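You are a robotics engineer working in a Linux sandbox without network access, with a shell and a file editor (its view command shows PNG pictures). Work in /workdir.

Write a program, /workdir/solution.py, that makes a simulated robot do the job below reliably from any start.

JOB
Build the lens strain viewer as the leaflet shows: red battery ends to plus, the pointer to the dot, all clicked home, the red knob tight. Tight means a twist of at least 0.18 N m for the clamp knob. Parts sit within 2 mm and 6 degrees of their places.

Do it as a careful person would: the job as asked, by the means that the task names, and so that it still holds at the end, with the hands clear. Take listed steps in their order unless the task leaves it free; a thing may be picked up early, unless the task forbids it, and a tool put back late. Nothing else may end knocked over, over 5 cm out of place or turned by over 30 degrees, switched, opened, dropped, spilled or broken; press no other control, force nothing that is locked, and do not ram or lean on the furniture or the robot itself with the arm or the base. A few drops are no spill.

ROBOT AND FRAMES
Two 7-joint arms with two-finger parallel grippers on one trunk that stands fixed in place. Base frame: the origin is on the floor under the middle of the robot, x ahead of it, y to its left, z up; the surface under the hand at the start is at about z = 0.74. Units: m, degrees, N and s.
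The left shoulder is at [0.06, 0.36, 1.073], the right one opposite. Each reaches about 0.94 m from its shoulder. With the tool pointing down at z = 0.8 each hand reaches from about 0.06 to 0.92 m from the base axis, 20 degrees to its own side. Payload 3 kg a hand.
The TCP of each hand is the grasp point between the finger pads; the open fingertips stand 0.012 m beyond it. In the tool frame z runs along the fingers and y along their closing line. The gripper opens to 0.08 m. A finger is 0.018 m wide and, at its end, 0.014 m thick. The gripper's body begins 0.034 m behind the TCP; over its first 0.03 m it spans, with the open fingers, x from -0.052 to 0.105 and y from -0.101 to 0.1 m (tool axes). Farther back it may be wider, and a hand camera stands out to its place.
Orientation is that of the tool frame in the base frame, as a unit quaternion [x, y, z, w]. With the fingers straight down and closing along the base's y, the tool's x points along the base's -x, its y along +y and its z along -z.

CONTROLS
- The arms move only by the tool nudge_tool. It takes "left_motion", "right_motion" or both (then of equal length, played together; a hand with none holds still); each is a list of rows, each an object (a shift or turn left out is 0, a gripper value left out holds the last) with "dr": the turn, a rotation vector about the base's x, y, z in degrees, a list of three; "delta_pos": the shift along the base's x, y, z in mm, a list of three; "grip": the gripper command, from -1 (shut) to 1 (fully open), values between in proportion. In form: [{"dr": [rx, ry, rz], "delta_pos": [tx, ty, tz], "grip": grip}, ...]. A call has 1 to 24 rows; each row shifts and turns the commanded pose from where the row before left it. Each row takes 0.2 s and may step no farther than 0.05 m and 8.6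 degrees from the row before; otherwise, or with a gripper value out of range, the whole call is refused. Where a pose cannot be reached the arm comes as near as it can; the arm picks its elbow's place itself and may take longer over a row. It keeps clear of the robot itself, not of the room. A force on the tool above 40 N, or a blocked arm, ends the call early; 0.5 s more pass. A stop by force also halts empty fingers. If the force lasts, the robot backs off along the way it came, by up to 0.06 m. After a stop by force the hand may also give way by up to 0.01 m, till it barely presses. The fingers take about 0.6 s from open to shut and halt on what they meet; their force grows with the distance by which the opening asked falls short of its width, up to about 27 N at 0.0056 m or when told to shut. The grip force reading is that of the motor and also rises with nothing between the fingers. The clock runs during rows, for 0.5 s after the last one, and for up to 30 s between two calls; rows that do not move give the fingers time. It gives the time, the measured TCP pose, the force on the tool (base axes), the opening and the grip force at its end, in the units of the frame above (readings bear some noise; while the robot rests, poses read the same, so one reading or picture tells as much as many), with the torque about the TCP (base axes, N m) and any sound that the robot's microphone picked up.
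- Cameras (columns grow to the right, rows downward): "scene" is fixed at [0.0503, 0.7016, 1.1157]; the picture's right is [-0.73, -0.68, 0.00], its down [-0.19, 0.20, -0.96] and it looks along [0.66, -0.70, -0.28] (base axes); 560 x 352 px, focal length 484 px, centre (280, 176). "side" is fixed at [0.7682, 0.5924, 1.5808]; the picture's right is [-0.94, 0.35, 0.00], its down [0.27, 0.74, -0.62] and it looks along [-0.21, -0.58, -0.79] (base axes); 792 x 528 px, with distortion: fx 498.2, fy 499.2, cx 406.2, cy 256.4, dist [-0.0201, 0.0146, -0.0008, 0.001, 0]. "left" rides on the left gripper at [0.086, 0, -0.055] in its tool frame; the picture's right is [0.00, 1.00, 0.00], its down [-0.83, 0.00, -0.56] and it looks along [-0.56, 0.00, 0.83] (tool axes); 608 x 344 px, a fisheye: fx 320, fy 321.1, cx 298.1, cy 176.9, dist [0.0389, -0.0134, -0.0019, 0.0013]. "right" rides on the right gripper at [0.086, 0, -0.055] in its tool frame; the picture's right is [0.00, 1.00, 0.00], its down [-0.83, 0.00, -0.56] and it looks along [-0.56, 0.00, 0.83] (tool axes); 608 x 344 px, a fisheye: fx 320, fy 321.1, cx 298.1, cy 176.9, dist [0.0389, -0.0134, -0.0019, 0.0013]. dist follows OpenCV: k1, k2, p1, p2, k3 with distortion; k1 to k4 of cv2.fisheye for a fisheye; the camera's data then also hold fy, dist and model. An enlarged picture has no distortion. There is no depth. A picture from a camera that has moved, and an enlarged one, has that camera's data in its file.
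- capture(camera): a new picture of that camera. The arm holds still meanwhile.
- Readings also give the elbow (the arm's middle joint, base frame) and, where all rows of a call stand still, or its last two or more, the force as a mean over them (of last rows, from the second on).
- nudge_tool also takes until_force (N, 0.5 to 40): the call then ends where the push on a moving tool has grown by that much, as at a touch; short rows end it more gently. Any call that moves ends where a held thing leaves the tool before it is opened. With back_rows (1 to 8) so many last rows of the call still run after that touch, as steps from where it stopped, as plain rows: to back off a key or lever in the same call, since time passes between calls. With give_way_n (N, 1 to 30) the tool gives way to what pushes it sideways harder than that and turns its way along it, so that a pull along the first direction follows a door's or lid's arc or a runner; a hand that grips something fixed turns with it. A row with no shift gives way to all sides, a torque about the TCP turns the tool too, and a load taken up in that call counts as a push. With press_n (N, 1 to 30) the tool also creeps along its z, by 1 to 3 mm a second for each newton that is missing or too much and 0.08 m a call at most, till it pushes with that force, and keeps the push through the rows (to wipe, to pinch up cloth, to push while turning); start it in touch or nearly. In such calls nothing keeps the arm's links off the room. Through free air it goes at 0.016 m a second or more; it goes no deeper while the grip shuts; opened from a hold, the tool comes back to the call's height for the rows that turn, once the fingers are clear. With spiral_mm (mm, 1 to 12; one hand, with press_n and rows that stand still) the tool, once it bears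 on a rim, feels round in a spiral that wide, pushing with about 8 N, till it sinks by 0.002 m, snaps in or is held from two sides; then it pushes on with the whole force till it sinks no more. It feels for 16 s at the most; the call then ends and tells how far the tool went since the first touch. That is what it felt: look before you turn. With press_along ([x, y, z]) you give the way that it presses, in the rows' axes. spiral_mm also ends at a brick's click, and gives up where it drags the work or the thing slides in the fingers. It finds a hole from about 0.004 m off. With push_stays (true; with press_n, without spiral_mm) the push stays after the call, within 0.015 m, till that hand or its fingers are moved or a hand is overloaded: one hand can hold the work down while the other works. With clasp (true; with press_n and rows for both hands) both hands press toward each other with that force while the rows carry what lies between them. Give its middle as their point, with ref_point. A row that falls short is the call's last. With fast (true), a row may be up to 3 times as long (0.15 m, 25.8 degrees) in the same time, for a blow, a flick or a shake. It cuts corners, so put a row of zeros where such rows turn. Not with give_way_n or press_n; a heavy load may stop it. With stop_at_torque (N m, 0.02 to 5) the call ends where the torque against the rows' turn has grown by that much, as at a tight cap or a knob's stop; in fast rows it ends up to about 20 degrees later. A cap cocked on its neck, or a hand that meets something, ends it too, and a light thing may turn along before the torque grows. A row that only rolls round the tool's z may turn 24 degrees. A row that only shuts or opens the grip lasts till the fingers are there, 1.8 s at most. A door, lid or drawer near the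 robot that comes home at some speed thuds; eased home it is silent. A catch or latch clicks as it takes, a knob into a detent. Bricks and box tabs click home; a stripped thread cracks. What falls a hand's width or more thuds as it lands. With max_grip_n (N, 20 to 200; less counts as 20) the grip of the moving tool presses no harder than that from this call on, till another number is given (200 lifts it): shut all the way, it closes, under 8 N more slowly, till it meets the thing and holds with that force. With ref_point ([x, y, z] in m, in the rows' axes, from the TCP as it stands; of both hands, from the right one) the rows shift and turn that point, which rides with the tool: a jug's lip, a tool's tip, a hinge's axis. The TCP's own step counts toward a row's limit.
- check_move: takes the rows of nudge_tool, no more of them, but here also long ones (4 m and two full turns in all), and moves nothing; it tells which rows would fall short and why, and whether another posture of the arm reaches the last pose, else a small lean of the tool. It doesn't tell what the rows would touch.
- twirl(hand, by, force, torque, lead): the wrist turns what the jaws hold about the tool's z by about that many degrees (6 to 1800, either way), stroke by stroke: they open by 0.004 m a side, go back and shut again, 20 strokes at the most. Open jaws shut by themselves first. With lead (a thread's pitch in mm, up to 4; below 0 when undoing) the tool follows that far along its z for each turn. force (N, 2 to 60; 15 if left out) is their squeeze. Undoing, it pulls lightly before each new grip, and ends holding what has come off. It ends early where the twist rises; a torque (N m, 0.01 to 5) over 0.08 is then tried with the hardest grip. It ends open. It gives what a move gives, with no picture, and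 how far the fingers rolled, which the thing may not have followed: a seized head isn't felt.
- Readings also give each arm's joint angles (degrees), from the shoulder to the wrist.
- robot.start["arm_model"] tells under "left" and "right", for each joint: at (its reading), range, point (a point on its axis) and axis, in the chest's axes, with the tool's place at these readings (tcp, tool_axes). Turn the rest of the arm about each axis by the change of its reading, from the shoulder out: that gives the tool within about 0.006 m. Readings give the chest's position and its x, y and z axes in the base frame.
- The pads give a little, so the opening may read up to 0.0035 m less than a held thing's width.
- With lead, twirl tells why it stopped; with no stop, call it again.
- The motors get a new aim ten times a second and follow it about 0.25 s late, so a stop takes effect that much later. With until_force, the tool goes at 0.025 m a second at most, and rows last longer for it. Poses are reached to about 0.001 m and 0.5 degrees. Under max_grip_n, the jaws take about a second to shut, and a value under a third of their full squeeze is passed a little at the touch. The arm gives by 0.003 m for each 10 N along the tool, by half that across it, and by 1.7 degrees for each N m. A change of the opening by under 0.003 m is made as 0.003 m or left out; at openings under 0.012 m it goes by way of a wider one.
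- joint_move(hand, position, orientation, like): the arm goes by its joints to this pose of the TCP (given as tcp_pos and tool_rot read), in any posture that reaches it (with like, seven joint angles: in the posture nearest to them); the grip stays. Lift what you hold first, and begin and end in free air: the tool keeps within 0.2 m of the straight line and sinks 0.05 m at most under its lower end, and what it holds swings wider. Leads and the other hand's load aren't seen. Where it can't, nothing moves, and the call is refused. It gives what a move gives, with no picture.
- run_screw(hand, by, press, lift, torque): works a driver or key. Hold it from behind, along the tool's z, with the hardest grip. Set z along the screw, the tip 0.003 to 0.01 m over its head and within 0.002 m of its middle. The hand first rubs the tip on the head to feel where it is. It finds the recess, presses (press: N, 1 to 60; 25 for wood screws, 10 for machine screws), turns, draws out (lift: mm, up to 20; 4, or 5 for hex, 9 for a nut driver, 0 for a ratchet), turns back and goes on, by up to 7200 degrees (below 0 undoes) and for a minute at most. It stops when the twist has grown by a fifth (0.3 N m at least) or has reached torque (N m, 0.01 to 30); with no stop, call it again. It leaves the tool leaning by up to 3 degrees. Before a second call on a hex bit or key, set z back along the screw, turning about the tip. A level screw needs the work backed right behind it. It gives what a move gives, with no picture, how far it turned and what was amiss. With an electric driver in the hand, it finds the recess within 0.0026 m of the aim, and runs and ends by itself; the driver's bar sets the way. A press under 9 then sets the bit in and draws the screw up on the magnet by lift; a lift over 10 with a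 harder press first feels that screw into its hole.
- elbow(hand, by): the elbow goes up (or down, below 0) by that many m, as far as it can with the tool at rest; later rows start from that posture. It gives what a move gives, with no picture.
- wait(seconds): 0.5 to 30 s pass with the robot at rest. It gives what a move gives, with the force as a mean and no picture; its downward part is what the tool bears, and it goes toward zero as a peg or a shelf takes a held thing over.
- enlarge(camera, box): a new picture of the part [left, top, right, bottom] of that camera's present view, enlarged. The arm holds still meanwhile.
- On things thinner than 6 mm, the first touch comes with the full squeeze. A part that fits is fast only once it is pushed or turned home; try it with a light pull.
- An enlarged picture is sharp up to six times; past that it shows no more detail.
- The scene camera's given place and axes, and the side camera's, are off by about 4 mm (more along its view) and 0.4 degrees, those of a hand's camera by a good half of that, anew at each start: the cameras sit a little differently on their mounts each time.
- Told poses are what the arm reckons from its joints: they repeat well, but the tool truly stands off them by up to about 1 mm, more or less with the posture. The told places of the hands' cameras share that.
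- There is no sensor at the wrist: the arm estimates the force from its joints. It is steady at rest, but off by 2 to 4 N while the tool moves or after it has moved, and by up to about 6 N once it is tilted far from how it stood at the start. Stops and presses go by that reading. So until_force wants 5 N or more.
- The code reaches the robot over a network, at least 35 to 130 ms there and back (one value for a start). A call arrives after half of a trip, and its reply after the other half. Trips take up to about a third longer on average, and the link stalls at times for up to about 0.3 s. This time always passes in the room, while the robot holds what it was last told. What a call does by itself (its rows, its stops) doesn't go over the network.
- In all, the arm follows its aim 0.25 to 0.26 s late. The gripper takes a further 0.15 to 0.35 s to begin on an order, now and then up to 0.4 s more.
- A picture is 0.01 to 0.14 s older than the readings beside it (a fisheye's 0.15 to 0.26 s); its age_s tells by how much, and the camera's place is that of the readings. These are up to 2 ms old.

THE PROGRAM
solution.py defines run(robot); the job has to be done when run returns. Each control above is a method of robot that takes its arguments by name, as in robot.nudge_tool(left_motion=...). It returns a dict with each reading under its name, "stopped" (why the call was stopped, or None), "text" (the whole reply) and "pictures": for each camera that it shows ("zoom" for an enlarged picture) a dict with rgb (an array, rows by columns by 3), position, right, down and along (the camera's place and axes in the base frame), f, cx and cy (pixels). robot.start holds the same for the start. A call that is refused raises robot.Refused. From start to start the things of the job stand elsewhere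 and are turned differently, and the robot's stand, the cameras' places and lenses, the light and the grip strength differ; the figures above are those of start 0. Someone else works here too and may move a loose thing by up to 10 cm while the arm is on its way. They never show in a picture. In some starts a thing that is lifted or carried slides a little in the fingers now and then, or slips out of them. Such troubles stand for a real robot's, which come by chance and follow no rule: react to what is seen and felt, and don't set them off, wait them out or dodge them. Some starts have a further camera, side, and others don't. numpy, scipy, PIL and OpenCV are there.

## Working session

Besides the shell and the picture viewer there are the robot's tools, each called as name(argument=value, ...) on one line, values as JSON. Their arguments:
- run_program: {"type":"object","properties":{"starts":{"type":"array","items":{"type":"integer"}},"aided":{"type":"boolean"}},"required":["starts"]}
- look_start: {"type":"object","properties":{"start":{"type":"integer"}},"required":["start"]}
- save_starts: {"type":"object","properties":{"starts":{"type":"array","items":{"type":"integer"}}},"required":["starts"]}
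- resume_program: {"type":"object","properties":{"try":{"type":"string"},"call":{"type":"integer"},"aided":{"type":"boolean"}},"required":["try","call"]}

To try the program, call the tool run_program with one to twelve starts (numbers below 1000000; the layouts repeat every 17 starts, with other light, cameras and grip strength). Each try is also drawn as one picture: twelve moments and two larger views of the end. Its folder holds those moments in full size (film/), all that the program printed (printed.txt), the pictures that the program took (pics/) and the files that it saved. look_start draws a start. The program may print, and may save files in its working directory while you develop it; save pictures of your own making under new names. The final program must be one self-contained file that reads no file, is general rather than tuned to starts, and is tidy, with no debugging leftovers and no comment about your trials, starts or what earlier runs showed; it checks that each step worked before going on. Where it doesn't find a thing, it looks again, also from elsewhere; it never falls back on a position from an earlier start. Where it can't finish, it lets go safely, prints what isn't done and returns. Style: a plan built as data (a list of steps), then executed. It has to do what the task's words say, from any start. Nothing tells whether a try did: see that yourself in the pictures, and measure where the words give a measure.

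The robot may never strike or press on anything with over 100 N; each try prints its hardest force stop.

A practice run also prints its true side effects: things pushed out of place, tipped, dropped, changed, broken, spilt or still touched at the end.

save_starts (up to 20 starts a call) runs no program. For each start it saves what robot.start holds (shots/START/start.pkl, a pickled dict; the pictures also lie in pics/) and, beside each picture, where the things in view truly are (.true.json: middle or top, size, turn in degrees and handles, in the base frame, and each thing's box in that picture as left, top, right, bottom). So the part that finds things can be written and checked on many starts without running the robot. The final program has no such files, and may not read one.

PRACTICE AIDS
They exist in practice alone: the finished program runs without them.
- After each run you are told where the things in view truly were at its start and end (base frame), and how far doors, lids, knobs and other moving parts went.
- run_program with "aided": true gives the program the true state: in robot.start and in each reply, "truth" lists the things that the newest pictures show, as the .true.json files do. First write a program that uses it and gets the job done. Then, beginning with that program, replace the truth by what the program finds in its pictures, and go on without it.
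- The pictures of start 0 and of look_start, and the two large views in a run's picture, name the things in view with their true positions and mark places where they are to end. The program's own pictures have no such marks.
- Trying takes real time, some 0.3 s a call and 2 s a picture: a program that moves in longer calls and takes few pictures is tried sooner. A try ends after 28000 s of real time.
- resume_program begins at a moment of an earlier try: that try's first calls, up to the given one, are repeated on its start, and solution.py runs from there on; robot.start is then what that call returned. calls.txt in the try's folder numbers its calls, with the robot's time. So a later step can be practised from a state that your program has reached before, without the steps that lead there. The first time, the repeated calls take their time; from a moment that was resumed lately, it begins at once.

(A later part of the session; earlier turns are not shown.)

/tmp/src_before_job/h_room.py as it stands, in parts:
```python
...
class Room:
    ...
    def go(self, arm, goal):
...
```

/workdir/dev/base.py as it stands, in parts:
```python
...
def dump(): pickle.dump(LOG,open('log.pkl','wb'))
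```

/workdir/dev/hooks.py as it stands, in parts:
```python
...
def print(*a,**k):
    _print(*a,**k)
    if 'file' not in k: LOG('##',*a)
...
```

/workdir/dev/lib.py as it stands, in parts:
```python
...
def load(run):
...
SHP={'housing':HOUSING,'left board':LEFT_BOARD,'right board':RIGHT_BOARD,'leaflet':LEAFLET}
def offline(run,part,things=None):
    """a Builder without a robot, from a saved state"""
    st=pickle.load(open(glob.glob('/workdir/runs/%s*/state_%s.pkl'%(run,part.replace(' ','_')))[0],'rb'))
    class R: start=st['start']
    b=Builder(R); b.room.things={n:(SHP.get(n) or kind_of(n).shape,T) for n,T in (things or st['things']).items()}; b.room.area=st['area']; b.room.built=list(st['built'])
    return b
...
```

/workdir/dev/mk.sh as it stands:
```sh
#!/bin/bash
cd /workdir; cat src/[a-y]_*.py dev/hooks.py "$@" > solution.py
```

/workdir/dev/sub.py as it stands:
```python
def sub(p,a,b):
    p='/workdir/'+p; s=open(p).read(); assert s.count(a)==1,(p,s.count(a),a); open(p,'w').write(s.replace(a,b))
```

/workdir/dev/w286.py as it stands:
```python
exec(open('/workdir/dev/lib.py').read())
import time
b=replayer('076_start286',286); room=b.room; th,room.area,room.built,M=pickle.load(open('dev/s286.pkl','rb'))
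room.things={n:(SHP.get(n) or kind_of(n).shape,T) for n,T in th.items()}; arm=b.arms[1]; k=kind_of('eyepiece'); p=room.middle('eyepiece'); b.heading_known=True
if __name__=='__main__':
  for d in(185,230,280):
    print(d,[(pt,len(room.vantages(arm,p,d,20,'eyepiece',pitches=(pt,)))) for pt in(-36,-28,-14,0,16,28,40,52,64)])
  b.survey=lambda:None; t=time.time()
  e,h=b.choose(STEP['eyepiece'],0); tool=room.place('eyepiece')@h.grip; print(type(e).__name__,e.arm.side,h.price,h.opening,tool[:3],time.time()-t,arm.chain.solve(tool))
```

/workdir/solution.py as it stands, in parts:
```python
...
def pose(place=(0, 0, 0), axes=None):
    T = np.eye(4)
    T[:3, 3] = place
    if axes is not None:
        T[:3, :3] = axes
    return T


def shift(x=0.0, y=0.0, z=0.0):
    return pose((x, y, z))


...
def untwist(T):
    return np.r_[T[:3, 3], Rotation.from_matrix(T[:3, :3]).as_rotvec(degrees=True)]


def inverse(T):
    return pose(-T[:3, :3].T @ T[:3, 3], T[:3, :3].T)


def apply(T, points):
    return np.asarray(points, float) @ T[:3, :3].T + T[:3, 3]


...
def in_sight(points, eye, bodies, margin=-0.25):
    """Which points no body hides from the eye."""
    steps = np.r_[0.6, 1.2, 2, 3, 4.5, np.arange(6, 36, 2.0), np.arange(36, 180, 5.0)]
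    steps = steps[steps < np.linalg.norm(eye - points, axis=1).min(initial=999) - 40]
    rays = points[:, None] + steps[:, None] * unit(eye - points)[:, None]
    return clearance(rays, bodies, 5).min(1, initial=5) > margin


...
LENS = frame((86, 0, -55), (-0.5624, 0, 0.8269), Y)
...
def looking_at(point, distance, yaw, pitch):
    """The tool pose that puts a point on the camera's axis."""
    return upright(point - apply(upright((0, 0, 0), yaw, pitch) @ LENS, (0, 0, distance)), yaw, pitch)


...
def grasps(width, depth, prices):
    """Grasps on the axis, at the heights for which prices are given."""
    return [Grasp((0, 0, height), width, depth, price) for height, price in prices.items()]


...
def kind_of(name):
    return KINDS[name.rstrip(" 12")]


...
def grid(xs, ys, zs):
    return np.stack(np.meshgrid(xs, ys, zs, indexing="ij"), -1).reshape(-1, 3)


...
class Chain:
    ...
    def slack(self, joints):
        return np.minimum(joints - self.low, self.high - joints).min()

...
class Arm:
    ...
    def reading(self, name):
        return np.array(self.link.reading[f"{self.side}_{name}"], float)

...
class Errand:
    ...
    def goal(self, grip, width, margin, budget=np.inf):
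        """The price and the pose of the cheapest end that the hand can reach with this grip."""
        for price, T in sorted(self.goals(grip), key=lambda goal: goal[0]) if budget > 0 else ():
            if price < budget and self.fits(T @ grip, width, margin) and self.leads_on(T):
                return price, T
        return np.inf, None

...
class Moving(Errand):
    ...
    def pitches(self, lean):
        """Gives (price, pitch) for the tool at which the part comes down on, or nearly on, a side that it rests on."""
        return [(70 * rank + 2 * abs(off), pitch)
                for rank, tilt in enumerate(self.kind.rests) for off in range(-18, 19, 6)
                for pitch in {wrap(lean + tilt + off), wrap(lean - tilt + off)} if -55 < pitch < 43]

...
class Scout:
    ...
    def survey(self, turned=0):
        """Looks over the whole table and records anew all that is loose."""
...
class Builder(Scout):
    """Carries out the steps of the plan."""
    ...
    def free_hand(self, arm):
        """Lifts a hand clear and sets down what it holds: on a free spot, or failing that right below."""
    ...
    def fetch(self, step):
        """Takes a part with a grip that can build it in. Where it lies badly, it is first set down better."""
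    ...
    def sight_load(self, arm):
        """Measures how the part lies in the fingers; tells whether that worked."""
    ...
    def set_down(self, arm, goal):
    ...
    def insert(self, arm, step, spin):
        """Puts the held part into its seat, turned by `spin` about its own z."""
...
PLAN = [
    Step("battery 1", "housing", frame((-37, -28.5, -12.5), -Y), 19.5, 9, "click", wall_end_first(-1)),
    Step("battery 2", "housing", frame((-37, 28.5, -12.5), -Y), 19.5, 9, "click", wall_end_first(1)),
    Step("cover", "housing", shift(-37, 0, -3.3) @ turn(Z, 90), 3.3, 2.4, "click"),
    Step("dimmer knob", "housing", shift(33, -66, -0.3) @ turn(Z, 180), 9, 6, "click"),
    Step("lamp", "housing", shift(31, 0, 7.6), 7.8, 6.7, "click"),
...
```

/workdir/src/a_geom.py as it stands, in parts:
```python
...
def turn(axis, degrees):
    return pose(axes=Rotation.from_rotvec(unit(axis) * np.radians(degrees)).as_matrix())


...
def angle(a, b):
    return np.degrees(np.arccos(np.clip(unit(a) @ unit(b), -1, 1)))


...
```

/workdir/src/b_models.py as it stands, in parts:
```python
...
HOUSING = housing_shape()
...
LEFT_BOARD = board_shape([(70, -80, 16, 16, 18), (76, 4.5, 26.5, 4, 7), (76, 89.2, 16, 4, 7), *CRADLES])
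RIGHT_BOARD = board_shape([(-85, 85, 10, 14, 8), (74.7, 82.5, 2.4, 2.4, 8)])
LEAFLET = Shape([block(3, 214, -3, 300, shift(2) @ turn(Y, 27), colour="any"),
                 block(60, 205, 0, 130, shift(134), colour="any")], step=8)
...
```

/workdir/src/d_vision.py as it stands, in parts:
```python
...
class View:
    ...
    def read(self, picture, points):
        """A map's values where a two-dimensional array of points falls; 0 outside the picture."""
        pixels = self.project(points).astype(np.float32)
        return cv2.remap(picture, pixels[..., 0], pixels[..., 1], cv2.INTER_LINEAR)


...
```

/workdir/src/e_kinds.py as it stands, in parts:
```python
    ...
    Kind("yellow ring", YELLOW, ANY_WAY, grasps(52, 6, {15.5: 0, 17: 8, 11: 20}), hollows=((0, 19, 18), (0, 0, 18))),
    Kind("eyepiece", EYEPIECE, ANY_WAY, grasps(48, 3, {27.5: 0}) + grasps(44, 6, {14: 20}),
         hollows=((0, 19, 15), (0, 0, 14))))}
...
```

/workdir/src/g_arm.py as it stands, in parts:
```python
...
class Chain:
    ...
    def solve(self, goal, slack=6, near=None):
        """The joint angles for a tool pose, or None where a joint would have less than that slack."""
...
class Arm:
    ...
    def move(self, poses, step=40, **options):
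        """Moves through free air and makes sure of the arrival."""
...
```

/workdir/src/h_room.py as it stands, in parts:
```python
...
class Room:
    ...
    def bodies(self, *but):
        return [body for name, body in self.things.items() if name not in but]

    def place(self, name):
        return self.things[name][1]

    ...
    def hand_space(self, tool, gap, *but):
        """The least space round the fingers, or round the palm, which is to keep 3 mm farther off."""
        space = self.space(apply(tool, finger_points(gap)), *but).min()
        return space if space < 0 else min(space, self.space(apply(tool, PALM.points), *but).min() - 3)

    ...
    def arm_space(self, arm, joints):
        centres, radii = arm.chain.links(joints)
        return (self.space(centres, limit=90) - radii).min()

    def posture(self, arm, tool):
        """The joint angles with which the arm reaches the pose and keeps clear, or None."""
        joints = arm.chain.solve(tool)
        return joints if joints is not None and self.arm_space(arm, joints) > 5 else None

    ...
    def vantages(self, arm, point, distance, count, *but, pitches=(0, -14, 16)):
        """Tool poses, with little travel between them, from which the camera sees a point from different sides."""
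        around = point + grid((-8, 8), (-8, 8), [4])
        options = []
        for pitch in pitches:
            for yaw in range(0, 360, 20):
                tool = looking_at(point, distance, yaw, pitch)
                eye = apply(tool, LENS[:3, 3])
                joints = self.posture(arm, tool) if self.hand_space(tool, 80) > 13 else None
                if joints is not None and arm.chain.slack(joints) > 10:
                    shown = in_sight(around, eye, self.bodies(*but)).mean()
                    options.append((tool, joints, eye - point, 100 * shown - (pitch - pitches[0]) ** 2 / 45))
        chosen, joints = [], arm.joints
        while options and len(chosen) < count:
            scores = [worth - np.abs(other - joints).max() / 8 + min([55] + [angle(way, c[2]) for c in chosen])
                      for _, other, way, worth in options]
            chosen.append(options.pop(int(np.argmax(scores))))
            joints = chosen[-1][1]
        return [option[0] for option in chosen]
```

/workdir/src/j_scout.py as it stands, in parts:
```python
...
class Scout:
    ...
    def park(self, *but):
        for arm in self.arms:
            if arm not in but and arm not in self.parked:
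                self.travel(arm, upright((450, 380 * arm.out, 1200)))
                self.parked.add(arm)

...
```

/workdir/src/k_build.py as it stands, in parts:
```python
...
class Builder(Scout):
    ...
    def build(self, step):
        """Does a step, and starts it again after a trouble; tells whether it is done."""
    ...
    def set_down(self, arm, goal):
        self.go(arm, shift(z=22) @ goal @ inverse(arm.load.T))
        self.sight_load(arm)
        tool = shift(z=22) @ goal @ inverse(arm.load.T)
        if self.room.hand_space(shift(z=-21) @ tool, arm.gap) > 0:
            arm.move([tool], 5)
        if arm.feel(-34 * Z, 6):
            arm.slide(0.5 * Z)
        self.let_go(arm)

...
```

```bash
cd /workdir && python - <<'E'
import sys; sys.path.insert(0,'dev')
from sub import sub
sub('src/h_room.py','''        """Tool poses, with little travel between them, from which the camera sees a point from different sides."""
        around = point + grid((-8, 8), (-8, 8), [4])
        options = []
        for pitch in pitches:
            for yaw in range(0, 360, 20):
                tool = looking_at(point, distance, yaw, pitch)
                eye = apply(tool, LENS[:3, 3])
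                joints = self.posture(arm, tool) if self.hand_space(tool, 80) > 13 else None
                if joints is not None and arm.chain.slack(joints) > 10:
                    shown = in_sight(around, eye, self.bodies(*but)).mean()
                    options.append((tool, joints, eye - point, 100 * shown - (pitch - pitches[0]) ** 2 / 45))
''','''        """Tool poses, with little travel between them, from which the camera sees a point from different sides.

        Where too few are free, as by a wall, the hand may also keep farther off and lean more.
        """
        around = point + grid((-8, 8), (-8, 8), [4])
        options = []
        for farther, leans in ((0, pitches), (45, (*pitches, 40, 52))):
            for pitch, yaw in product(leans, range(0, 360, 20)):
                tool = looking_at(point, distance + farther, yaw, pitch)
                eye = apply(tool, LENS[:3, 3])
                joints = self.posture(arm, tool) if self.hand_space(tool, 80) > 13 else None
                if joints is not None and arm.chain.slack(joints) > 10:
                    shown = in_sight(around, eye, self.bodies(*but)).mean()
                    options.append((tool, joints, eye - point, 100 * shown - (pitch - pitches[0]) ** 2 / 45))
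            if len(options) >= count:
                break
''')
E
cat > dev/eg.py <<'E'
# grip test: the eyepiece by its rim at two depths, carried over the housing and put back
def run(robot):
    b=Builder(robot); b.survey(); room=b.room
    pickle.dump({a.side:(a.mount,a.cast) for a in b.arms},open('mounts.pkl','wb'))
    step=PLAN[-1]; k=kind_of('eyepiece'); home=None
    b.seat=lambda s: room.place('housing')@shift(31,0,94)
    for i in range(14):
        depth=(3,-2)[i%2]; k.grasps[:]=grasps(48,depth,{27.5:0})+grasps(44,6,{14:20}); room.lain,room.tried=[],[]
        try:
            arm,hold=b.fetch(step); g0=arm.gap; T0=arm.load.T; z0=arm.tool@T0
            home=home if home is not None else z0[:3,3]-25*Z
            b.go(arm,shift(z=60)@hold.goal@inverse(arm.load.T)); b.sight_load(arm)
            print(i,'depth',depth,'rim at tool z %.1f'%apply(T0,(0,0,27.5))[2],'gap %.1f %.1f'%(g0,arm.gap),'force',arm.reading('finger_force'),'slid',untwist(arm.load.T@inverse(T0)))
            b.set_down(arm,pose(home,z0[:3,:3]))
        except Trouble as t:
            print(i,'depth',depth,'TROUBLE',str(t)[:90])
            for a in b.arms: b.free_hand(a)
            if isinstance(t,Lost): break
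E
dev/mk.sh dev/eg.py; python dev/w286.py
```

```text
185 [(-36, 8), (-28, 8), (-14, 11), (0, 8), (16, 8), (28, 8), (40, 16), (52, 16), (64, 18)]
230 [(-36, 10), (-28, 10), (-14, 16), (0, 14), (16, 10), (28, 10), (40, 18), (52, 20), (64, 20)]
280 [(-36, 10), (-28, 10), (-14, 17), (0, 18), (16, 10), (28, 10), (40, 18), (52, 20), (64, 20)]
Moving right 35.90963769385203 66 [[  -0.15   -0.97   -0.21  532.11]
 [  -0.57    0.26   -0.78 -610.74]
 [   0.81   -0.     -0.59  769.14]] 2.179795265197754 [-11.46  36.85  -3.6  120.57 -72.73  55.25 -27.7 ]
```

run_program(starts=[286,285], aided=true)

```text
start 286: the program ran to its end; ended at 807 s after 515 calls; force stops 0; side effects: none; picture: runs/082_start286/film.png
truly, at the start (base frame, m): diffuser cup middle [0.561, -0.241, 0.766], turned -11.0 degrees; teal filter ring middle [0.476, -0.447, 0.758], turned 124.0 degrees; filter arm middle [0.604, 0.316, 0.771], turned -84.0 degrees; yellow filter ring middle [0.549, -0.327, 0.761], turned -50.0 degrees; eyepiece middle [0.561, -0.465, 0.76], turned 66.0 degrees; battery middle [0.469, 0.17, 0.759], turned 161.0 degrees; battery middle [0.654, 0.156, 0.759], turned -174.0 degrees; battery cover middle [0.493, 0.313, 0.761], turned -49.0 degrees; lamp module middle [0.427, -0.221, 0.763], turned 146.0 degrees; square column middle [0.612, 0.194, 0.821], turned -84.0 degrees; clamp knob middle [0.676, -0.198, 0.754], turned -86.0 degrees; dimmer knob middle [0.683, -0.278, 0.752], turned -84.0 degrees; right strain viewer parts board middle [0.547, -0.327, 0.75], turned -85.0 degrees; left strain viewer parts board middle [0.534, 0.266, 0.755], turned -84.0 degrees; viewer housing middle [0.579, -0.045, 0.764], turned -90.0 degrees; strain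 viewer leaflet middle [0.803, -0.011, 0.873], turned -91.0 degrees
truly, at the end (base frame, m): diffuser cup middle [0.561, -0.241, 0.766], turned -11.0 degrees; teal filter ring middle [0.476, -0.446, 0.758], turned 124.0 degrees; filter arm middle [0.604, 0.316, 0.771], turned -84.0 degrees; yellow filter ring middle [0.549, -0.327, 0.761], turned -50.0 degrees; eyepiece middle [0.563, -0.468, 0.76], turned 48.0 degrees; battery middle [0.469, 0.17, 0.759], turned 161.0 degrees; battery middle [0.654, 0.156, 0.759], turned -174.0 degrees; battery cover middle [0.493, 0.313, 0.761], turned -49.0 degrees; lamp module middle [0.427, -0.221, 0.763], turned 146.0 degrees; square column middle [0.612, 0.194, 0.821], turned -84.0 degrees; clamp knob middle [0.676, -0.198, 0.754], turned -86.0 degrees; dimmer knob middle [0.683, -0.278, 0.752], turned -84.0 degrees; right strain viewer parts board middle [0.547, -0.327, 0.75], turned -85.0 degrees; viewer housing middle [0.579, -0.045, 0.764], turned -90.0 degrees
0 depth 3 rim at tool z 3.0 gap 46.2 46.2 force 44.9 slid [ 1.   0.   6.1  0.3 13.   0. ]
0 depth 3 TROUBLE the right arm was stopped: stopped in row 11 (right hand): the arm was blocked (hand on so
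while freeing the right hand: the right arm was stopped: stopped (right hand): the held thing left the tool; the commanded pose is now the measured one
1 depth -2 rim at tool z -2.0 gap 46.2 46.2 force 45.3 slid [-0.5 -0.   0.4  0.3  0.3 -0. ]
2 depth 3 rim at tool z 3.0 gap 46.2 46.2 force 44.8 slid [-0.7  0.3  0.4 -0.1  0.4 -0. ]
3 depth -2 rim at tool z -2.0 gap 46.2 46.2 force 44.9 slid [-0.   0.1  0.7 -0.  -0.1 -0. ]
4 depth 3 rim at tool z 3.0 gap 46.2 46.2 force 45.2 slid [-0.1  0.1  2.3 -0.2 10.  -0. ]
5 depth -2 rim at tool z -2.0 gap 46.2 46.2 force 45.5 slid [-0.1  0.1  0.1  0.  -0.2  0. ]
6 depth 3 rim at tool z 3.0 gap 46.2 46.2 force 44.9 slid [-0.8  0.3  4.3  0.1 11.6  0. ]
6 depth 3 TROUBLE the right arm was stopped: stopped in row 11 (right hand): the arm was blocked; the comman
7 depth -2 rim at tool z -2.0 gap 45.6 45.6 force 44.4 slid [ 0.3  0.1  0.6 -0.  -0.2 -0. ]
8 depth 3 rim at tool z 3.0 gap 46.0 46.0 force 45.2 slid [-0.3  0.   0.4  0.1  0.1  0.1]
9 depth -2 rim at tool z -2.0 gap 45.6 45.6 force 45.2 slid [-0.9  0.  -0.1  0.1 -0.   0. ]
10 depth 3 rim at tool z 3.0 gap 45.6 45.6 force 45.1 slid [-0.9  0.1  0.6 -0.   1.7 -0. ]
11 depth -2 rim at tool z -2.0 gap 45.6 45.4 force 44.1 slid [-0.5  0.1 -0.8  0.1  1.1  0. ]
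12 depth 3 rim at tool z 3.0 gap 45.6 45.6 force 44.5 slid [-0.5  0.   0.6  0.1 -0.   0. ]
13 depth -2 rim at tool z -2.0 gap 45.6 45.4 force 44.6 slid [-1.  -0.4  1.9 -0.3 -2.7 -0.1]

start 285: the program ran to its end; ended at 862 s after 532 calls; force stops 0; side effects: none; picture: runs/082_start285/film.png
truly, at the start (base frame, m): diffuser cup middle [0.409, -0.288, 0.766], turned -69.0 degrees; teal filter ring middle [0.519, -0.318, 0.758], turned 79.0 degrees; filter arm middle [0.513, 0.372, 0.771], turned -96.0 degrees; yellow filter ring middle [0.451, -0.194, 0.761], turned 26.0 degrees; eyepiece middle [0.571, -0.149, 0.76], turned -90.0 degrees; battery middle [0.557, 0.23, 0.747], turned 86.0 degrees; battery middle [0.443, 0.247, 0.759], turned 34.0 degrees; battery cover middle [0.317, 0.282, 0.761], turned -28.0 degrees; lamp module middle [0.345, -0.16, 0.764], turned -80.0 degrees; square column middle [0.494, 0.252, 0.821], turned -96.0 degrees; clamp knob middle [0.432, -0.107, 0.759], turned 40.0 degrees; dimmer knob middle [0.404, -0.35, 0.76], turned 177.0 degrees; left strain viewer parts board middle [0.434, 0.339, 0.755], turned -96.0 degrees; viewer housing middle [0.479, 0.055, 0.764], turned -90.0 degrees; right strain viewer parts board middle [0.444, -0.229, 0.75], turned -80.0 degrees; strain viewer leaflet middle [0.719, -0.006, 0.873], turned -94.0 degrees
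truly, at the end (base frame, m): diffuser cup middle [0.409, -0.288, 0.766], turned -69.0 degrees; teal filter ring middle [0.519, -0.318, 0.758], turned 79.0 degrees; filter arm middle [0.513, 0.372, 0.771], turned -96.0 degrees; yellow filter ring middle [0.451, -0.194, 0.761], turned 26.0 degrees; eyepiece middle [0.571, -0.149, 0.76], turned -88.0 degrees; battery middle [0.557, 0.23, 0.747], turned 86.0 degrees; battery middle [0.443, 0.247, 0.759], turned 34.0 degrees; battery cover middle [0.317, 0.282, 0.761], turned -28.0 degrees; lamp module middle [0.345, -0.16, 0.764], turned -80.0 degrees; square column middle [0.494, 0.252, 0.821], turned -96.0 degrees; clamp knob middle [0.432, -0.107, 0.759], turned 40.0 degrees; dimmer knob middle [0.404, -0.35, 0.76], turned 177.0 degrees; right strain viewer parts board middle [0.444, -0.229, 0.75], turned -80.0 degrees; strain viewer leaflet middle [0.719, -0.006, 0.873], turned -94.0 degrees; viewer housing middle [0.479, 0.055, 0.764], turned -90.0 degrees
0 depth 3 rim at tool z 3.0 gap 46.2 46.2 force 27.9 slid [-0.1 -0.2  0.2  0.1 -0.2 -0.1]
1 depth -2 rim at tool z -2.0 gap 46.2 46.2 force 28.2 slid [-0.3 -0.2  0.1  0.1  0.1 -0.1]
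2 depth 3 rim at tool z 3.0 gap 46.2 46.2 force 27.8 slid [-0.1 -0.2  0.3 -0.2 -2.8  0.2]
3 depth -2 rim at tool z -2.0 gap 46.2 46.2 force 28.3 slid [-0.5 -0.1  0.9 -0.1  0.9  0.1]
4 depth 3 rim at tool z 3.0 gap 46.2 46.2 force 27.8 slid [-0.5 -0.2  0.5 -0.1 -0.4  0.1]
5 depth -2 rim at tool z -2.0 gap 46.2 46.2 force 28.1 slid [-1.4 -0.1  0.9 -0.2  0.8  0.1]
6 depth 3 rim at tool z 3.0 gap 46.2 46.2 force 27.8 slid [-0.1 -0.2 -0.3  0.   0.5 -0. ]
7 depth -2 rim at tool z -2.0 gap 46.2 46.2 force 27.9 slid [-0.7 -0.1  1.2 -0.1  1.   0. ]
8 depth 3 rim at tool z 3.0 gap 46.2 46.2 force 28.1 slid [ 0.4 -0.2  0.5 -0.2  0.   0.1]
9 depth -2 rim at tool z -2.0 gap 46.2 46.2 force 27.6 slid [-1.4  0.1  1.9  0.  -2.5 -0. ]
10 depth 3 rim at tool z 3.0 gap 46.2 46.2 force 28.7 slid [-0.2 -0.2  0.1 -0.1  0.1  0.1]
11 depth -2 rim at tool z -2.0 gap 46.2 46.2 force 28.1 slid [-0.9 -0.1  0.7 -0.1  0.5  0.1]
12 depth 3 rim at tool z 3.0 gap 46.2 46.2 force 28.0 slid [-2.7 -0.1  4.5 -0.  -1.9  0. ]
13 depth -2 rim at tool z -2.0 gap 46.2 46.2 force 28.0 slid [-0.1 -0.2  0.8 -0.2  1.   0.1]
```

```bash
cd /workdir && grep -n -B6 -A6 "blocked" runs/082_start286/log.txt | cut -c1-330 | head -70
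```

```text
17-[58 108]   choose Building right 0s price 15 play 18 tilt 19>12 goal [610. -46. 872.] tilt 0
18-[62 113]     fit pick #18 0.96 [ 0.   0.6 -0.2  0.1  0.   0. ]
19-[62 113]     fit pick #18,16,17 0.96 [ 0.  0.  0. -0. -0. -0.]
20-[66 120]   picked gap 46.2/48.0
21-[70 126]     fit sight_load #19 0.94 [-4.1 -4.3 -5.2 -9.4  9.  -0. ]
22-[70 126] ## 0 depth 3 rim at tool z 3.0 gap 46.2 46.2 force 44.9 slid [ 1.   0.   6.1  0.3 13.   0. ]
23:[73 136]     ! nudge_tool ['the right wrist leant on something, up to 37 N', 'hardest press of base, trunk or arm so far: 32 N', 'stopped in row 11 (right hand): the arm was blocked (hand on something outside); the commanded pose is now the measured one']
24:[73 136] ## 0 depth 3 TROUBLE the right arm was stopped: stopped in row 11 (right hand): the arm was blocked (hand on so
25-[74 137]     ! nudge_tool ['the right wrist leant on something, up to 8 N', 'hardest press of base, trunk or arm so far: 32 N']
26:[75 139]     ! nudge_tool ['the right wrist leant on something, up to 14 N', 'hardest press of base, trunk or arm so far: 32 N', 'stopped in row 6 (right hand): the arm was blocked; the commanded pose is now the measured one']
27-[76 140]     ! nudge_tool ['the right wrist leant on something, up to 8 N', 'hardest press of base, trunk or arm so far: 32 N']
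28-[77 141]     ! joint_move ['hardest press of base, trunk or arm so far: 32 N', 'stopped (right hand): the held thing left the tool; the commanded pose is now the measured one']
29-[77 141] ## while freeing the right hand: the right arm was stopped: stopped (right hand): the held thing left the tool; the commanded pose is now the measured one
30-[78 142] ===== eyepiece real 123
31-[87 154]   spot eyepiece [ 20.  47.  74. 101.] #20.. 2s rating 1.77 at [ 591. -399.  766.] tilt 0 yaw -83 | err [ 0.4 -0.2 -0.3] true tilt 0 yaw 75
32-[93 163]   inspect eyepiece #23,24 1s at [ 591. -399.  766.] tilt 0 yaw -83 | err [-0.  -0.1 -0.4] true tilt 0 yaw 75
--
78-[262 416]   choose Building right 0s price 15 play 18 tilt 20>12 goal [610. -46. 872.] tilt 0
79-[266 420]     fit pick #50 0.96 [-0.2  0.4 -0.1  0.   0.   0. ]
80-[266 420]     fit pick #50,48,49 0.96 [-0.   0.   0.  -0.1  0.   0. ]
81-[270 427]   picked gap 46.2/48.0
82-[274 433]     fit sight_load #51 0.72 [-2.6 -2.2 -3.9 -8.3  8.1  0. ]
83-[274 433] ## 6 depth 3 rim at tool z 3.0 gap 46.2 46.2 force 44.9 slid [-0.8  0.3  4.3  0.1 11.6  0. ]
84:[277 444]     ! nudge_tool ['the right wrist leant on something, up to 23 N', 'hardest press of base, trunk or arm so far: 32 N', 'stopped in row 11 (right hand): the arm was blocked; the commanded pose is now the measured one']
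85:[277 444] ## 6 depth 3 TROUBLE the right arm was stopped: stopped in row 11 (right hand): the arm was blocked; the comman
86-[278 445]     ! nudge_tool ['the right wrist leant on something, up to 6 N', 'hardest press of base, trunk or arm so far: 32 N']
87:[279 446]     ! nudge_tool ['the right wrist leant on something, up to 11 N', 'hardest press of base, trunk or arm so far: 32 N', 'stopped in row 3 (right hand): the arm was blocked (hand on something outside); the commanded pose is now the measured one']
88-[284 452]     fit sight_load #52 0.81 [-0.4 -0.1  0.1  0.1 -0.2 -0. ]
89-[290 464] ===== eyepiece real 370
90-[296 471]   inspect eyepiece #53,54 2s at [ 744. -342.  754.] tilt 0 yaw 68 | err [-0.2 -0.9 -0.3] true tilt 0 yaw 51
91-[296 471]   choose Building right 0s price 0 play 18 tilt 0>0 goal [610. -46. 872.] tilt 0
92-[300 476]     fit pick #55 0.95 [-0.1  0.3 -0.3  0.1 -0.1  0. ]
93-[300 476]     fit pick #55,53,54 0.93 [-0.1  0.2 -0.2  0.1 -0.   0. ]
```

```bash
cd /workdir && python - <<'E'
import sys; sys.path.insert(0,'dev')
from sub import sub
sub('src/k_build.py','''        tool = shift(z=22) @ goal @ inverse(arm.load.T)
        if self.room.hand_space(shift(z=-21) @ tool, arm.gap) > 0:
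            arm.move([tool], 5)
''','''        tool = shift(z=1) @ goal @ inverse(arm.load.T)
        if self.room.hand_space(tool, arm.gap) > 0 and self.room.posture(arm, tool) is not None:
            arm.move([shift(z=21) @ tool], 5)
''')
sub('src/e_kinds.py','grasps(48, 3, {27.5: 0})','grasps(48, -2, {27.5: 0})')
E
cat > dev/t82.py <<'E'
exec(open('/workdir/dev/lib.py').read())
V=load('082_start286'); b=offline('082_start286','eyepiece'); room=b.room; arm=b.arms[1]
print(room.area[:,1].min())
for i,j in((18,19),(50,51)):
    room.things={n:(SHP.get(n) or kind_of(n).shape,T) for n,T in V[j].things.items()}
    T=V[i].things['eyepiece']; g=inverse(T)@shift(z=-40)@V[i].tool
    L=V[j].load[1]; z0=V[i].tool@shift(z=0); 
    for up in(22,40,60):
      for spin in range(0,360,15):
        tool=shift(z=up)@pose(V[18].things['eyepiece'][:3,3],T[:3,:3])@turn(Z,spin)@inverse(L)
        if angle(tool[:3,1],V[i].tool[:3,1])<8:
            q=arm.chain.solve(tool); print(i,up,tool[:3,2],room.hand_space(tool,46),None if q is None else room.arm_space(arm,q))
E
python dev/t82.py
```

```text
-642.33856
18 22 [-0.03  0.33 -0.94] 19.0 22.0
18 40 [-0.03  0.33 -0.94] 19.0 22.0
18 60 [-0.03  0.33 -0.94] 19.0 22.0
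50 22 [-0.03  0.34 -0.94] 19.0 22.0
50 40 [-0.03  0.34 -0.94] 19.0 22.0
50 60 [-0.03  0.34 -0.94] 19.0 22.0
```

```bash
cd /workdir && sed -i 's/L=V\[j\].load\[1\];/L=twist(np.array([1,0,6.1,0.3,13,0] if i==18 else [-.8,.3,4.3,.1,11.6,0]))@V[j].load[1];/; s/print(i,up,tool\[:3,2\]/print(i,up,tool[:3,3],q,tool[:3,2]/' dev/t82.py && python dev/t82.py
```

```text
-642.33856
18 22 [ 562.17 -475.82  801.98] [ -21.92   29.06    1.62  121.41   36.75   51.17 -144.42] [-0.05  0.53 -0.85] -28.91666169736493 -2.749657144533785
18 40 [ 562.17 -475.82  819.98] [ -21.97   26.71    1.49  121.97   35.88   52.71 -143.17] [-0.05  0.53 -0.85] -28.91666169736493 -2.759093223444097
18 60 [ 562.17 -475.82  839.98] [ -22.05   24.16    1.37  122.43   34.99   54.49 -141.82] [-0.05  0.53 -0.85] -28.91666169736493 -2.740585970784082
50 22 [ 562.48 -476.58  799.39] [ -21.73   29.15    1.64  121.72   36.7    49.95 -144.3 ] [-0.05  0.52 -0.85] -26.576924362162003 -1.004300977927869
50 40 [ 562.48 -476.58  817.39] [ -21.78   26.78    1.51  122.3    35.8    51.49 -143.04] [-0.05  0.52 -0.85] -26.576924362162003 -1.011787469783826
50 60 [ 562.48 -476.58  837.39] [ -21.85   24.21    1.38  122.79   34.88   53.28 -141.68] [-0.05  0.52 -0.85] -26.576924362162003 -0.9924039486749052
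```

```bash
cd /workdir && cat > dev/r286.py <<'E'
def run(robot):
    st=pickle.load(open('/workdir/shots/286/start.pkl','rb'))
    for k in('arm_model','pictures'): robot.start[k]=st[k]
    b=Builder(robot); room=b.room
    th,room.area,room.built,M=pickle.load(open('/workdir/dev/s286.pkl','rb'))
    SHP={'housing':HOUSING,'left board':LEFT_BOARD,'right board':RIGHT_BOARD,'leaflet':LEAFLET}
    room.things={n:(SHP.get(n) or kind_of(n).shape,T) for n,T in th.items() if n!='eyepiece'}
    M=pickle.load(open('/workdir/runs/082_start286/mounts.pkl','rb'))
    for a in b.arms: a.mount,a.cast=M[a.side]; b.calibrated.add(a)
    b.parked.add(b.arms[0]); b.last_seen['eyepiece']=b.arms[1].tool[:3,3]
    print(room.built,list(room.things))
    print(b.build(PLAN[-1])); b.park()
E
dev/mk.sh dev/r286.py
```

```text
(no output)
```

resume_program(try="076_start286", call=699, aided=true)

```text
start 286: the program ran to its end; ended at 1252 s after 72 calls; force stops 0; side effects: none; picture: runs/083_start286/film.png
truly, at the start (base frame, m): diffuser cup middle [0.561, -0.241, 0.766], turned -11.0 degrees; teal filter ring middle [0.476, -0.447, 0.758], turned 124.0 degrees; filter arm middle [0.604, 0.316, 0.771], turned -84.0 degrees; yellow filter ring middle [0.549, -0.327, 0.761], turned -50.0 degrees; eyepiece middle [0.561, -0.465, 0.76], turned 66.0 degrees; battery middle [0.469, 0.17, 0.759], turned 161.0 degrees; battery middle [0.654, 0.156, 0.759], turned -174.0 degrees; battery cover middle [0.493, 0.313, 0.761], turned -49.0 degrees; lamp module middle [0.427, -0.221, 0.763], turned 146.0 degrees; square column middle [0.612, 0.194, 0.821], turned -84.0 degrees; clamp knob middle [0.676, -0.198, 0.754], turned -86.0 degrees; dimmer knob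 middle [0.683, -0.278, 0.752], turned -84.0 degrees; right strain viewer parts board middle [0.547, -0.327, 0.75], turned -85.0 degrees; left strain viewer parts board middle [0.534, 0.266, 0.755], turned -84.0 degrees; viewer housing middle [0.579, -0.045, 0.764], turned -90.0 degrees; strain viewer leaflet middle [0.803, -0.011, 0.873], turned -91.0 degrees
truly, at the end (base frame, m): diffuser cup middle [0.609, -0.044, 0.792], turned -14.0 degrees; teal filter ring middle [0.61, -0.044, 0.804], turned 122.0 degrees; filter arm middle [0.609, -0.018, 0.87], turned -90.0 degrees; yellow filter ring middle [0.609, -0.045, 0.87], turned -51.0 degrees; eyepiece middle [0.61, -0.045, 0.886], turned -85.0 degrees; battery middle [0.541, -0.073, 0.766], turned -91.0 degrees; battery middle [0.541, -0.016, 0.766], turned -90.0 degrees; battery cover middle [0.541, -0.045, 0.783], turned -90.0 degrees; lamp module middle [0.609, -0.045, 0.79], turned 90.0 degrees; square column middle [0.609, 0.023, 0.829], turned 0.0 degrees; clamp knob middle [0.609, 0.023, 0.89], turned -7.0 degrees; dimmer knob middle [0.611, -0.111, 0.786], turned -90.0 degrees
['battery 1', 'battery 2', 'cover', 'dimmer knob', 'lamp', 'diffuser cup', 'teal ring', 'column', 'filter arm', 'clamp knob', 'yellow ring'] ['housing', 'left board', 'right board', 'leaflet', 'column', 'filter arm', 'cover', 'battery 1', 'battery 2', 'teal ring', 'yellow ring', 'diffuser cup', 'clamp knob', 'lamp', 'dimmer knob']
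True
```

```bash
cd /workdir && cut -c1-200 runs/083_start286/log.txt; cat src/d_vision.py
```

```text
[0 1151] ## ['battery 1', 'battery 2', 'cover', 'dimmer knob', 'lamp', 'diffuser cup', 'teal ring', 'column', 'filter arm', 'clamp knob', 'yellow ring'] ['housing', 'left board', 'right board', 'leafl
[0 1151] ===== eyepiece real 778
[9 1161]   spot eyepiece [ 20.  47.  74. 101. 128.] #0.. 2s rating 1.81 at [ 530. -614.  754.] tilt 0 yaw 0 | err [ 0.4 -0.7 -0.2] true tilt 0 yaw -37
[15 1168]   inspect eyepiece #3,4 1s at [ 530. -614.  754.] tilt 0 yaw 1 | err [ 0.3 -1.  -0.3] true tilt 0 yaw -37
[15 1168]   choose Moving right 2s price 36 play 18 tilt 54>42 goal [ 534. -380.  755.] tilt 12
[21 1179]     fit pick #5 0.99 [-0.2  0.1  0.  -0.  -0.   0. ]
[21 1179]     fit pick #5,3,4 0.97 [-0.1  0.1  0.1  0.1 -0.   0. ]
[25 1187]   picked gap 47.5/48.0
[31 1194]     fit sight_load #6 1.00 [-0.2 -0.2 -0.1  0.1 -0.2 -0. ]
[43 1213]   inspect eyepiece #7,8 1s at [ 533. -381.  766.] tilt 0 yaw -45 | err [ 0.  -0.7 -0.4] true tilt 0 yaw -84
[43 1213]   choose Building right 0s price 0 play 18 tilt 0>0 goal [612. -45. 872.] tilt 0
[47 1219]     fit pick #9 0.99 [ 0.2  0.4 -0.2  0.2  0.   0. ]
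[47 1219]     fit pick #9,7,8 0.95 [-0.   0.1  0.1  0.2  0.1 -0. ]
[51 1226]   picked gap 46.2/48.0
[55 1231]     fit fit_housing #10 0.97 [-2.  -0.5 -0.  -0.  -0.  -0.2]
[58 1235]     fit sight_load #11 0.97 [ 0.1  0.2 -0.1  0.2 -0.1  0. ]
[59 1235]     fit sight_support #12 0.89 [-0.3  0.2 -0.  -0.  -0.   0. ]
[66 1245]   lower True height -0.5 off [ 0.6 -0.5] [-1.3  0.4  2.9]
[66 1245]   push True steps -1 moved [0. 0. 0.] max [-1.3  0.4  2.9]
[70 1249]     fit sits #13 0.99 [ 0.5 -0.5 -0.5 -0.2  0.  -0. ]
[70 1249]   confirmed at [609. -45. 886.] tilt 0 yaw -90 | err [-0.6 -0.1 -0.1] true tilt 0 yaw -85
[70 1249] ## True


# ---------------------------------------------------------------- pictures

class View:
    """An enlarged picture, which has no distortion, with the pose of its camera."""

    def __init__(self, picture):
        u, _, vt = np.linalg.svd(np.c_[picture["right"], picture["down"], picture["along"]])
        self.T = pose(np.array(picture["position"]) * 1000, u @ vt)
        self.rgb = np.asarray(picture["rgb"])
        self.f, self.centre = picture["f"], np.array([picture["cx"], picture["cy"]]) - 0.5
        self.blurred, self.maps = {}, None
        self.tool, self.hand, self.cast = None, [], None

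    @property
    def eye(self):
        return self.T[:3, 3]

    def project(self, points):
        p = (np.asarray(points, float) - self.eye) @ self.T[:3, :3]
        return self.centre + self.f * p[..., :2] / np.maximum(p[..., 2:], 1.0)

    def rays(self, pixels):
        p = (np.asarray(pixels, float) - self.centre) / self.f
        return unit(np.concatenate([p, np.ones_like(p[..., :1])], -1) @ self.T[:3, :3].T)

    def on_level(self, pixels, z):
        ray = self.rays(pixels)
        return self.eye + ray * (z - self.eye[2]) / np.minimum(ray[..., 2:], -0.05)

    def scale(self, points):
        """Pixels per mm at these points."""
        return self.f / np.maximum((np.asarray(points, float) - self.eye) @ self.T[:3, 2], 1.0)

    def holds(self, pixels, margin=3):
        return ((pixels > margin) & (pixels < np.array(self.rgb.shape[1::-1]) - 1 - margin)).all(-1)

    def sample(self, pixels, blur=1.0):
        """Log colours at a two-dimensional array of pixels."""
        level = max(0, int(round(2 * np.log2(blur / 0.7))))
        if level not in self.blurred:
            smooth = cv2.GaussianBlur(self.rgb.astype(np.float32), (0, 0), 0.7 * 2 ** (level / 2))
            self.blurred[level] = np.log(smooth + 25)
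        pixels = pixels.astype(np.float32)
        return cv2.remap(self.blurred[level], pixels[..., 0], pixels[..., 1], cv2.INTER_LINEAR,
                         borderMode=cv2.BORDER_REPLICATE)

    def colours(self):
        if self.maps is None:
            self.maps = colour_maps(self.rgb, self.cast)
            hidden = cv2.dilate(self.cover(self.hand), np.ones((21, 21), np.uint8))
            self.maps["seen"] = 1 - hidden.astype(np.float32)
        return self.maps

    def cover(self, bodies, colours=None):
        """The pixels on which the bodies, or their pieces of these colours, fall."""
        mask = np.zeros(self.rgb.shape[:2], np.uint8)
        for shape, T in bodies:
            for colour, piece in shape.pieces:
                points = apply(T, piece)
                points = points[(points - self.eye) @ self.T[:3, 2] > 10]
                if len(points) and (colours is None or colour in colours):
                    cv2.fillConvexPoly(mask, cv2.convexHull(self.project(points).round().astype(np.int32)), 1)
        return mask

    def read(self, picture, points):
        """A map's values where a two-dimensional array of points falls; 0 outside the picture."""
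        pixels = self.project(points).astype(np.float32)
        return cv2.remap(picture, pixels[..., 0], pixels[..., 1], cv2.INTER_LINEAR)


def ramp(value, none, full):
    return np.clip((value - none) / (full - none), 0, 1)


def channels(rgb):
    return cv2.split(cv2.GaussianBlur(rgb.astype(np.float32), (0, 0), 1))


def tints(rgb):
    """Red over green, blue over green and brightness, as logarithms."""
    r, g, b = (np.log(channel + 4) for channel in channels(rgb))
    return r - g, b - g, (r + g + b) / 3


def table_tint(rgb):
    """How a camera renders the green table, from a picture that shows much of it."""
    tint = np.stack(tints(rgb)[:2], -1).reshape(-1, 2)
    tint = tint[(tint[:, 0] < 0.07) & (tint[:, 1] < 0.02) & (tint.sum(1) < -0.08)]
    for reach in (0.15, 0.06, 0.03):
        tint = tint[np.linalg.norm(tint - np.median(tint, 0), axis=1) < reach]
    return np.median(tint, 0)


def colour_maps(rgb, cast):
    """For each colour of the job, how well each pixel agrees with it, from 0 to 1."""
    red, blue, light = tints(rgb)
    red, blue = red - cast[0], blue - cast[1]
    r, g, b = channels(rgb)
    glare = ramp(r, 236, 248)
    table = ramp(np.hypot(red - 0.01, blue + 0.01), 0.11, 0.06) * (1 - glare)
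    # Where red and green are cut off, wood differs from white by its blue, which stays near the table's.
    whitest = min(242, 1.35 * np.average(b, weights=table + 1e-6))
    bleached = glare * np.maximum(ramp(np.hypot(red - 0.1, blue + 0.16), 0.16, 0.12),
                                  ramp(g, 244, 250) * ramp(b, whitest, whitest - 8) * ramp(blue, -0.32, -0.28))
    wood = ramp(red - blue, 0.26, 0.36) * ramp(np.abs(red + 0.7 * blue - 0.13), 0.2, 0.12) * ramp(blue, -0.65, -0.5)
    wood = np.maximum(wood, bleached)
    sums = [cv2.GaussianBlur(cv2.resize(m, None, fx=0.125, fy=0.125, interpolation=cv2.INTER_AREA), (0, 0), 9)
            for m in (table * light + wood * (light - 0.25), table + wood)]
    ground = (sums[0] + 0.05 * (sums[0].sum() + 5) / (sums[1].sum() + 1)) / (sums[1] + 0.05)
    light = light - cv2.resize(ground, light.shape[::-1])
    grey = ramp(red, -0.12, -0.04) * ramp(blue, 0.36, 0.26) * ramp(red + blue, 0, 0.08)
    grey = (1 - table) * (1 - bleached) * ramp(red - blue, 0.36, 0.26) * np.maximum(grey, glare)
    black = ramp(light + 0.3 * table, -0.35, -0.65) * ramp(np.hypot(red - 0.2, blue + 0.05), 0.42, 0.32)
    pale = np.maximum(ramp(light - 2.5 * (blue - red + 0.1), -0.15, 0.1), glare)
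    return {"table": table * (1 - black), "wood": wood * ramp(light, -0.5, -0.2), "grey": grey,
            "white": grey * pale, "dark": np.maximum(black, grey * (1 - pale)),
            "blue": ramp(blue, 0.25, 0.4) * ramp(blue - red, 0.2, 0.4),
            "red": ramp(red, 0.5, 0.7) * ramp(red + blue, 0.1, 0.35),
            "yellow": ramp(red + blue, -0.12, -0.25) * ramp(red, -0.02, 0.08) * ramp(blue, -0.25, -0.35),
            "green": ramp(red + blue, -0.15, -0.3) * ramp(red, 0.08, -0.02) * ramp(blue - 0.15 * red, -0.1, -0.18),
            "teal": ramp(red, -0.1, -0.25) * ramp(blue - 0.15 * red, -0.18, -0.1) * ramp(blue + 0.2 * red, 0.3, 0.2)}


def visible_edges(view, shape, T, others=()):
    """The points and directions, in the shape's frame, of the edges that the view should show."""
    points, ways = shape.edges(apply(inverse(T), view.eye))
    world = apply(T, points)
    keep = view.holds(view.project(world))
    keep[keep] = in_sight(world[keep], view.eye, [(shape, T), *others])
    if view.hand:
        keep[keep] = in_sight(world[keep], view.eye, view.hand, 0.5)
    return points[keep], ways[keep]


def match_edges(view, T, points, ways, width):
    """Seeks each edge point within `width` mm across its edge.

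    Gives the pixels found, the unit directions across the edges and a weight for each, 0 where none shows. An edge has
    to stand out from the picture's grain, which is measured as the difference between three parallel search lines.
    """
    if len(points) == 0:
        return np.zeros((0, 2)), np.zeros((0, 2)), np.zeros(0)
    world = apply(T, points)
    pixels, scale = view.project(world), view.scale(world)
    along = unit(view.project(apply(T, points + 0.1 * ways)) - pixels)
    across = along[:, ::-1] * (1, -1)
    pitch = max(0.5, width * np.median(scale) / 10)
    count = int(np.ceil(max(width * np.median(scale), 1.5) / pitch)) + 2
    offsets = np.arange(-count, count + 1) * pitch
    line = pixels[:, None] + offsets[:, None] * across[:, None]
    spread = np.maximum(0.3 * scale, 1)[:, None, None] * along[:, None]
    colours = np.stack([view.sample(line + k * spread, 0.7 * pitch) for k in (-1, 0, 1)])
    rises = (colours[:, :, 2:] - colours[:, :, :-2]) / (2 * pitch) * max(1.5, pitch)
    slope = np.linalg.norm(rises.mean(0), axis=2)
    faintest = np.maximum(1.6 * np.sqrt(np.median(rises.var(0).sum(2), axis=1)), 0.02)
    before, middle, after = slope[:, :-2], slope[:, 1:-1], slope[:, 2:]
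    peaks = np.where((middle >= before) & (middle > after), middle, 0)
    best = (np.sqrt(peaks) * np.exp(-0.5 * (offsets[2:-2] / offsets[-3]) ** 2)).argmax(1)
    a, b, c, strength = (m[np.arange(len(best)), best] for m in (before, middle, after, peaks))
    offset = offsets[2:-2][best] + pitch * np.clip(0.5 * (a - c) / np.minimum(a - 2 * b + c, -1e-6), -0.5, 0.5)
    return pixels + offset[:, None] * across, across, np.clip((strength - faintest) / 0.06, 0, 1)


Match = namedtuple("Match", "T share surplus")  # the share of the expected edges found; their length less the missing


def fit(shape, start, views, widths=(3, 1.5, 0.8, 0.4), leeway=(20, 20, 20, 30, 30, 30), axes=None, others=(),
        riding=None):
    """Moves a shape from `start` onto its edges in the views.

    `leeway` tells how far the pose may be off, along and about `axes` (else the base's). With `riding`,
    one pose for each view, the shape's pose is meant relative to these.
    """
    axes = np.eye(3) if axes is None else axes[:3, :3]
    riding = riding or [np.eye(4)] * len(views)
    stiffness = 1 / np.array(leeway, float) ** 2
    state, share = np.zeros(6), 0.0

    def placed(v):
        return pose(start[:3, 3] + axes @ v[:3], twist(np.r_[0, 0, 0, axes @ v[3:]])[:3, :3] @ start[:3, :3])

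    grain = np.median([1 / view.scale(apply(base @ start, shape.middle)) for view, base in zip(views, riding)])
    for width in np.maximum(widths, 2.5 * grain):
        T = placed(state)
        edges = [visible_edges(view, shape, base @ T, others) for view, base in zip(views, riding)]
        if sum(len(points) for points, _ in edges) < 12:
            return Match(T, 0.0, 0.0)
        for _ in range(2):
            T = placed(state)
            found = [match_edges(view, base @ T, *e, width) for view, base, e in zip(views, riding, edges)]
            weight = np.concatenate([f[2] for f in found])

            def misses(v):
                parts = []
                for view, base, (points, _), (pixels, across, _) in zip(views, riding, edges, found):
                    world = apply(base @ placed(v), points)
                    parts.append(((view.project(world) - pixels) * across).sum(1) / view.scale(world))
                return np.concatenate(parts)

            miss = misses(state)
            slopes = np.stack([(misses(state + 0.01 * e) - miss) / 0.01 for e in np.eye(6)], 1)
            step = np.zeros(6)
            for spread in (0.6, 0.4, 0.25, 0.25):
                w = weight / (1 + ((miss + slopes @ step) / (spread * width)) ** 2) ** 2 / max(width, 0.7) ** 2
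                step = -np.linalg.solve(slopes.T @ (slopes * w[:, None]) + np.diag(stiffness),
                                        slopes.T @ (w * miss) + stiffness * state)
            state = state + step
            share = np.mean(np.minimum(2 * weight, 1) * (np.abs(miss + slopes @ step) < max(0.45, 0.35 * width)))
    return Match(placed(state), share, (2 * share - 1) * len(miss) * shape.step)


def fit_about(shape, start, views, reach, enough, *settings, **more):
    """Fits a shape whose parallel edges invite a false match: from starts all round, till the share is enough."""
    matches = []
    for x, y in sorted(product((0, -reach, reach), repeat=2), key=np.linalg.norm):
        matches.append(fit(shape, shift(x, y) @ start, views, *settings, **more))
        if matches[-1].share > enough:
            break
    return max(matches, key=lambda match: match.share)
```

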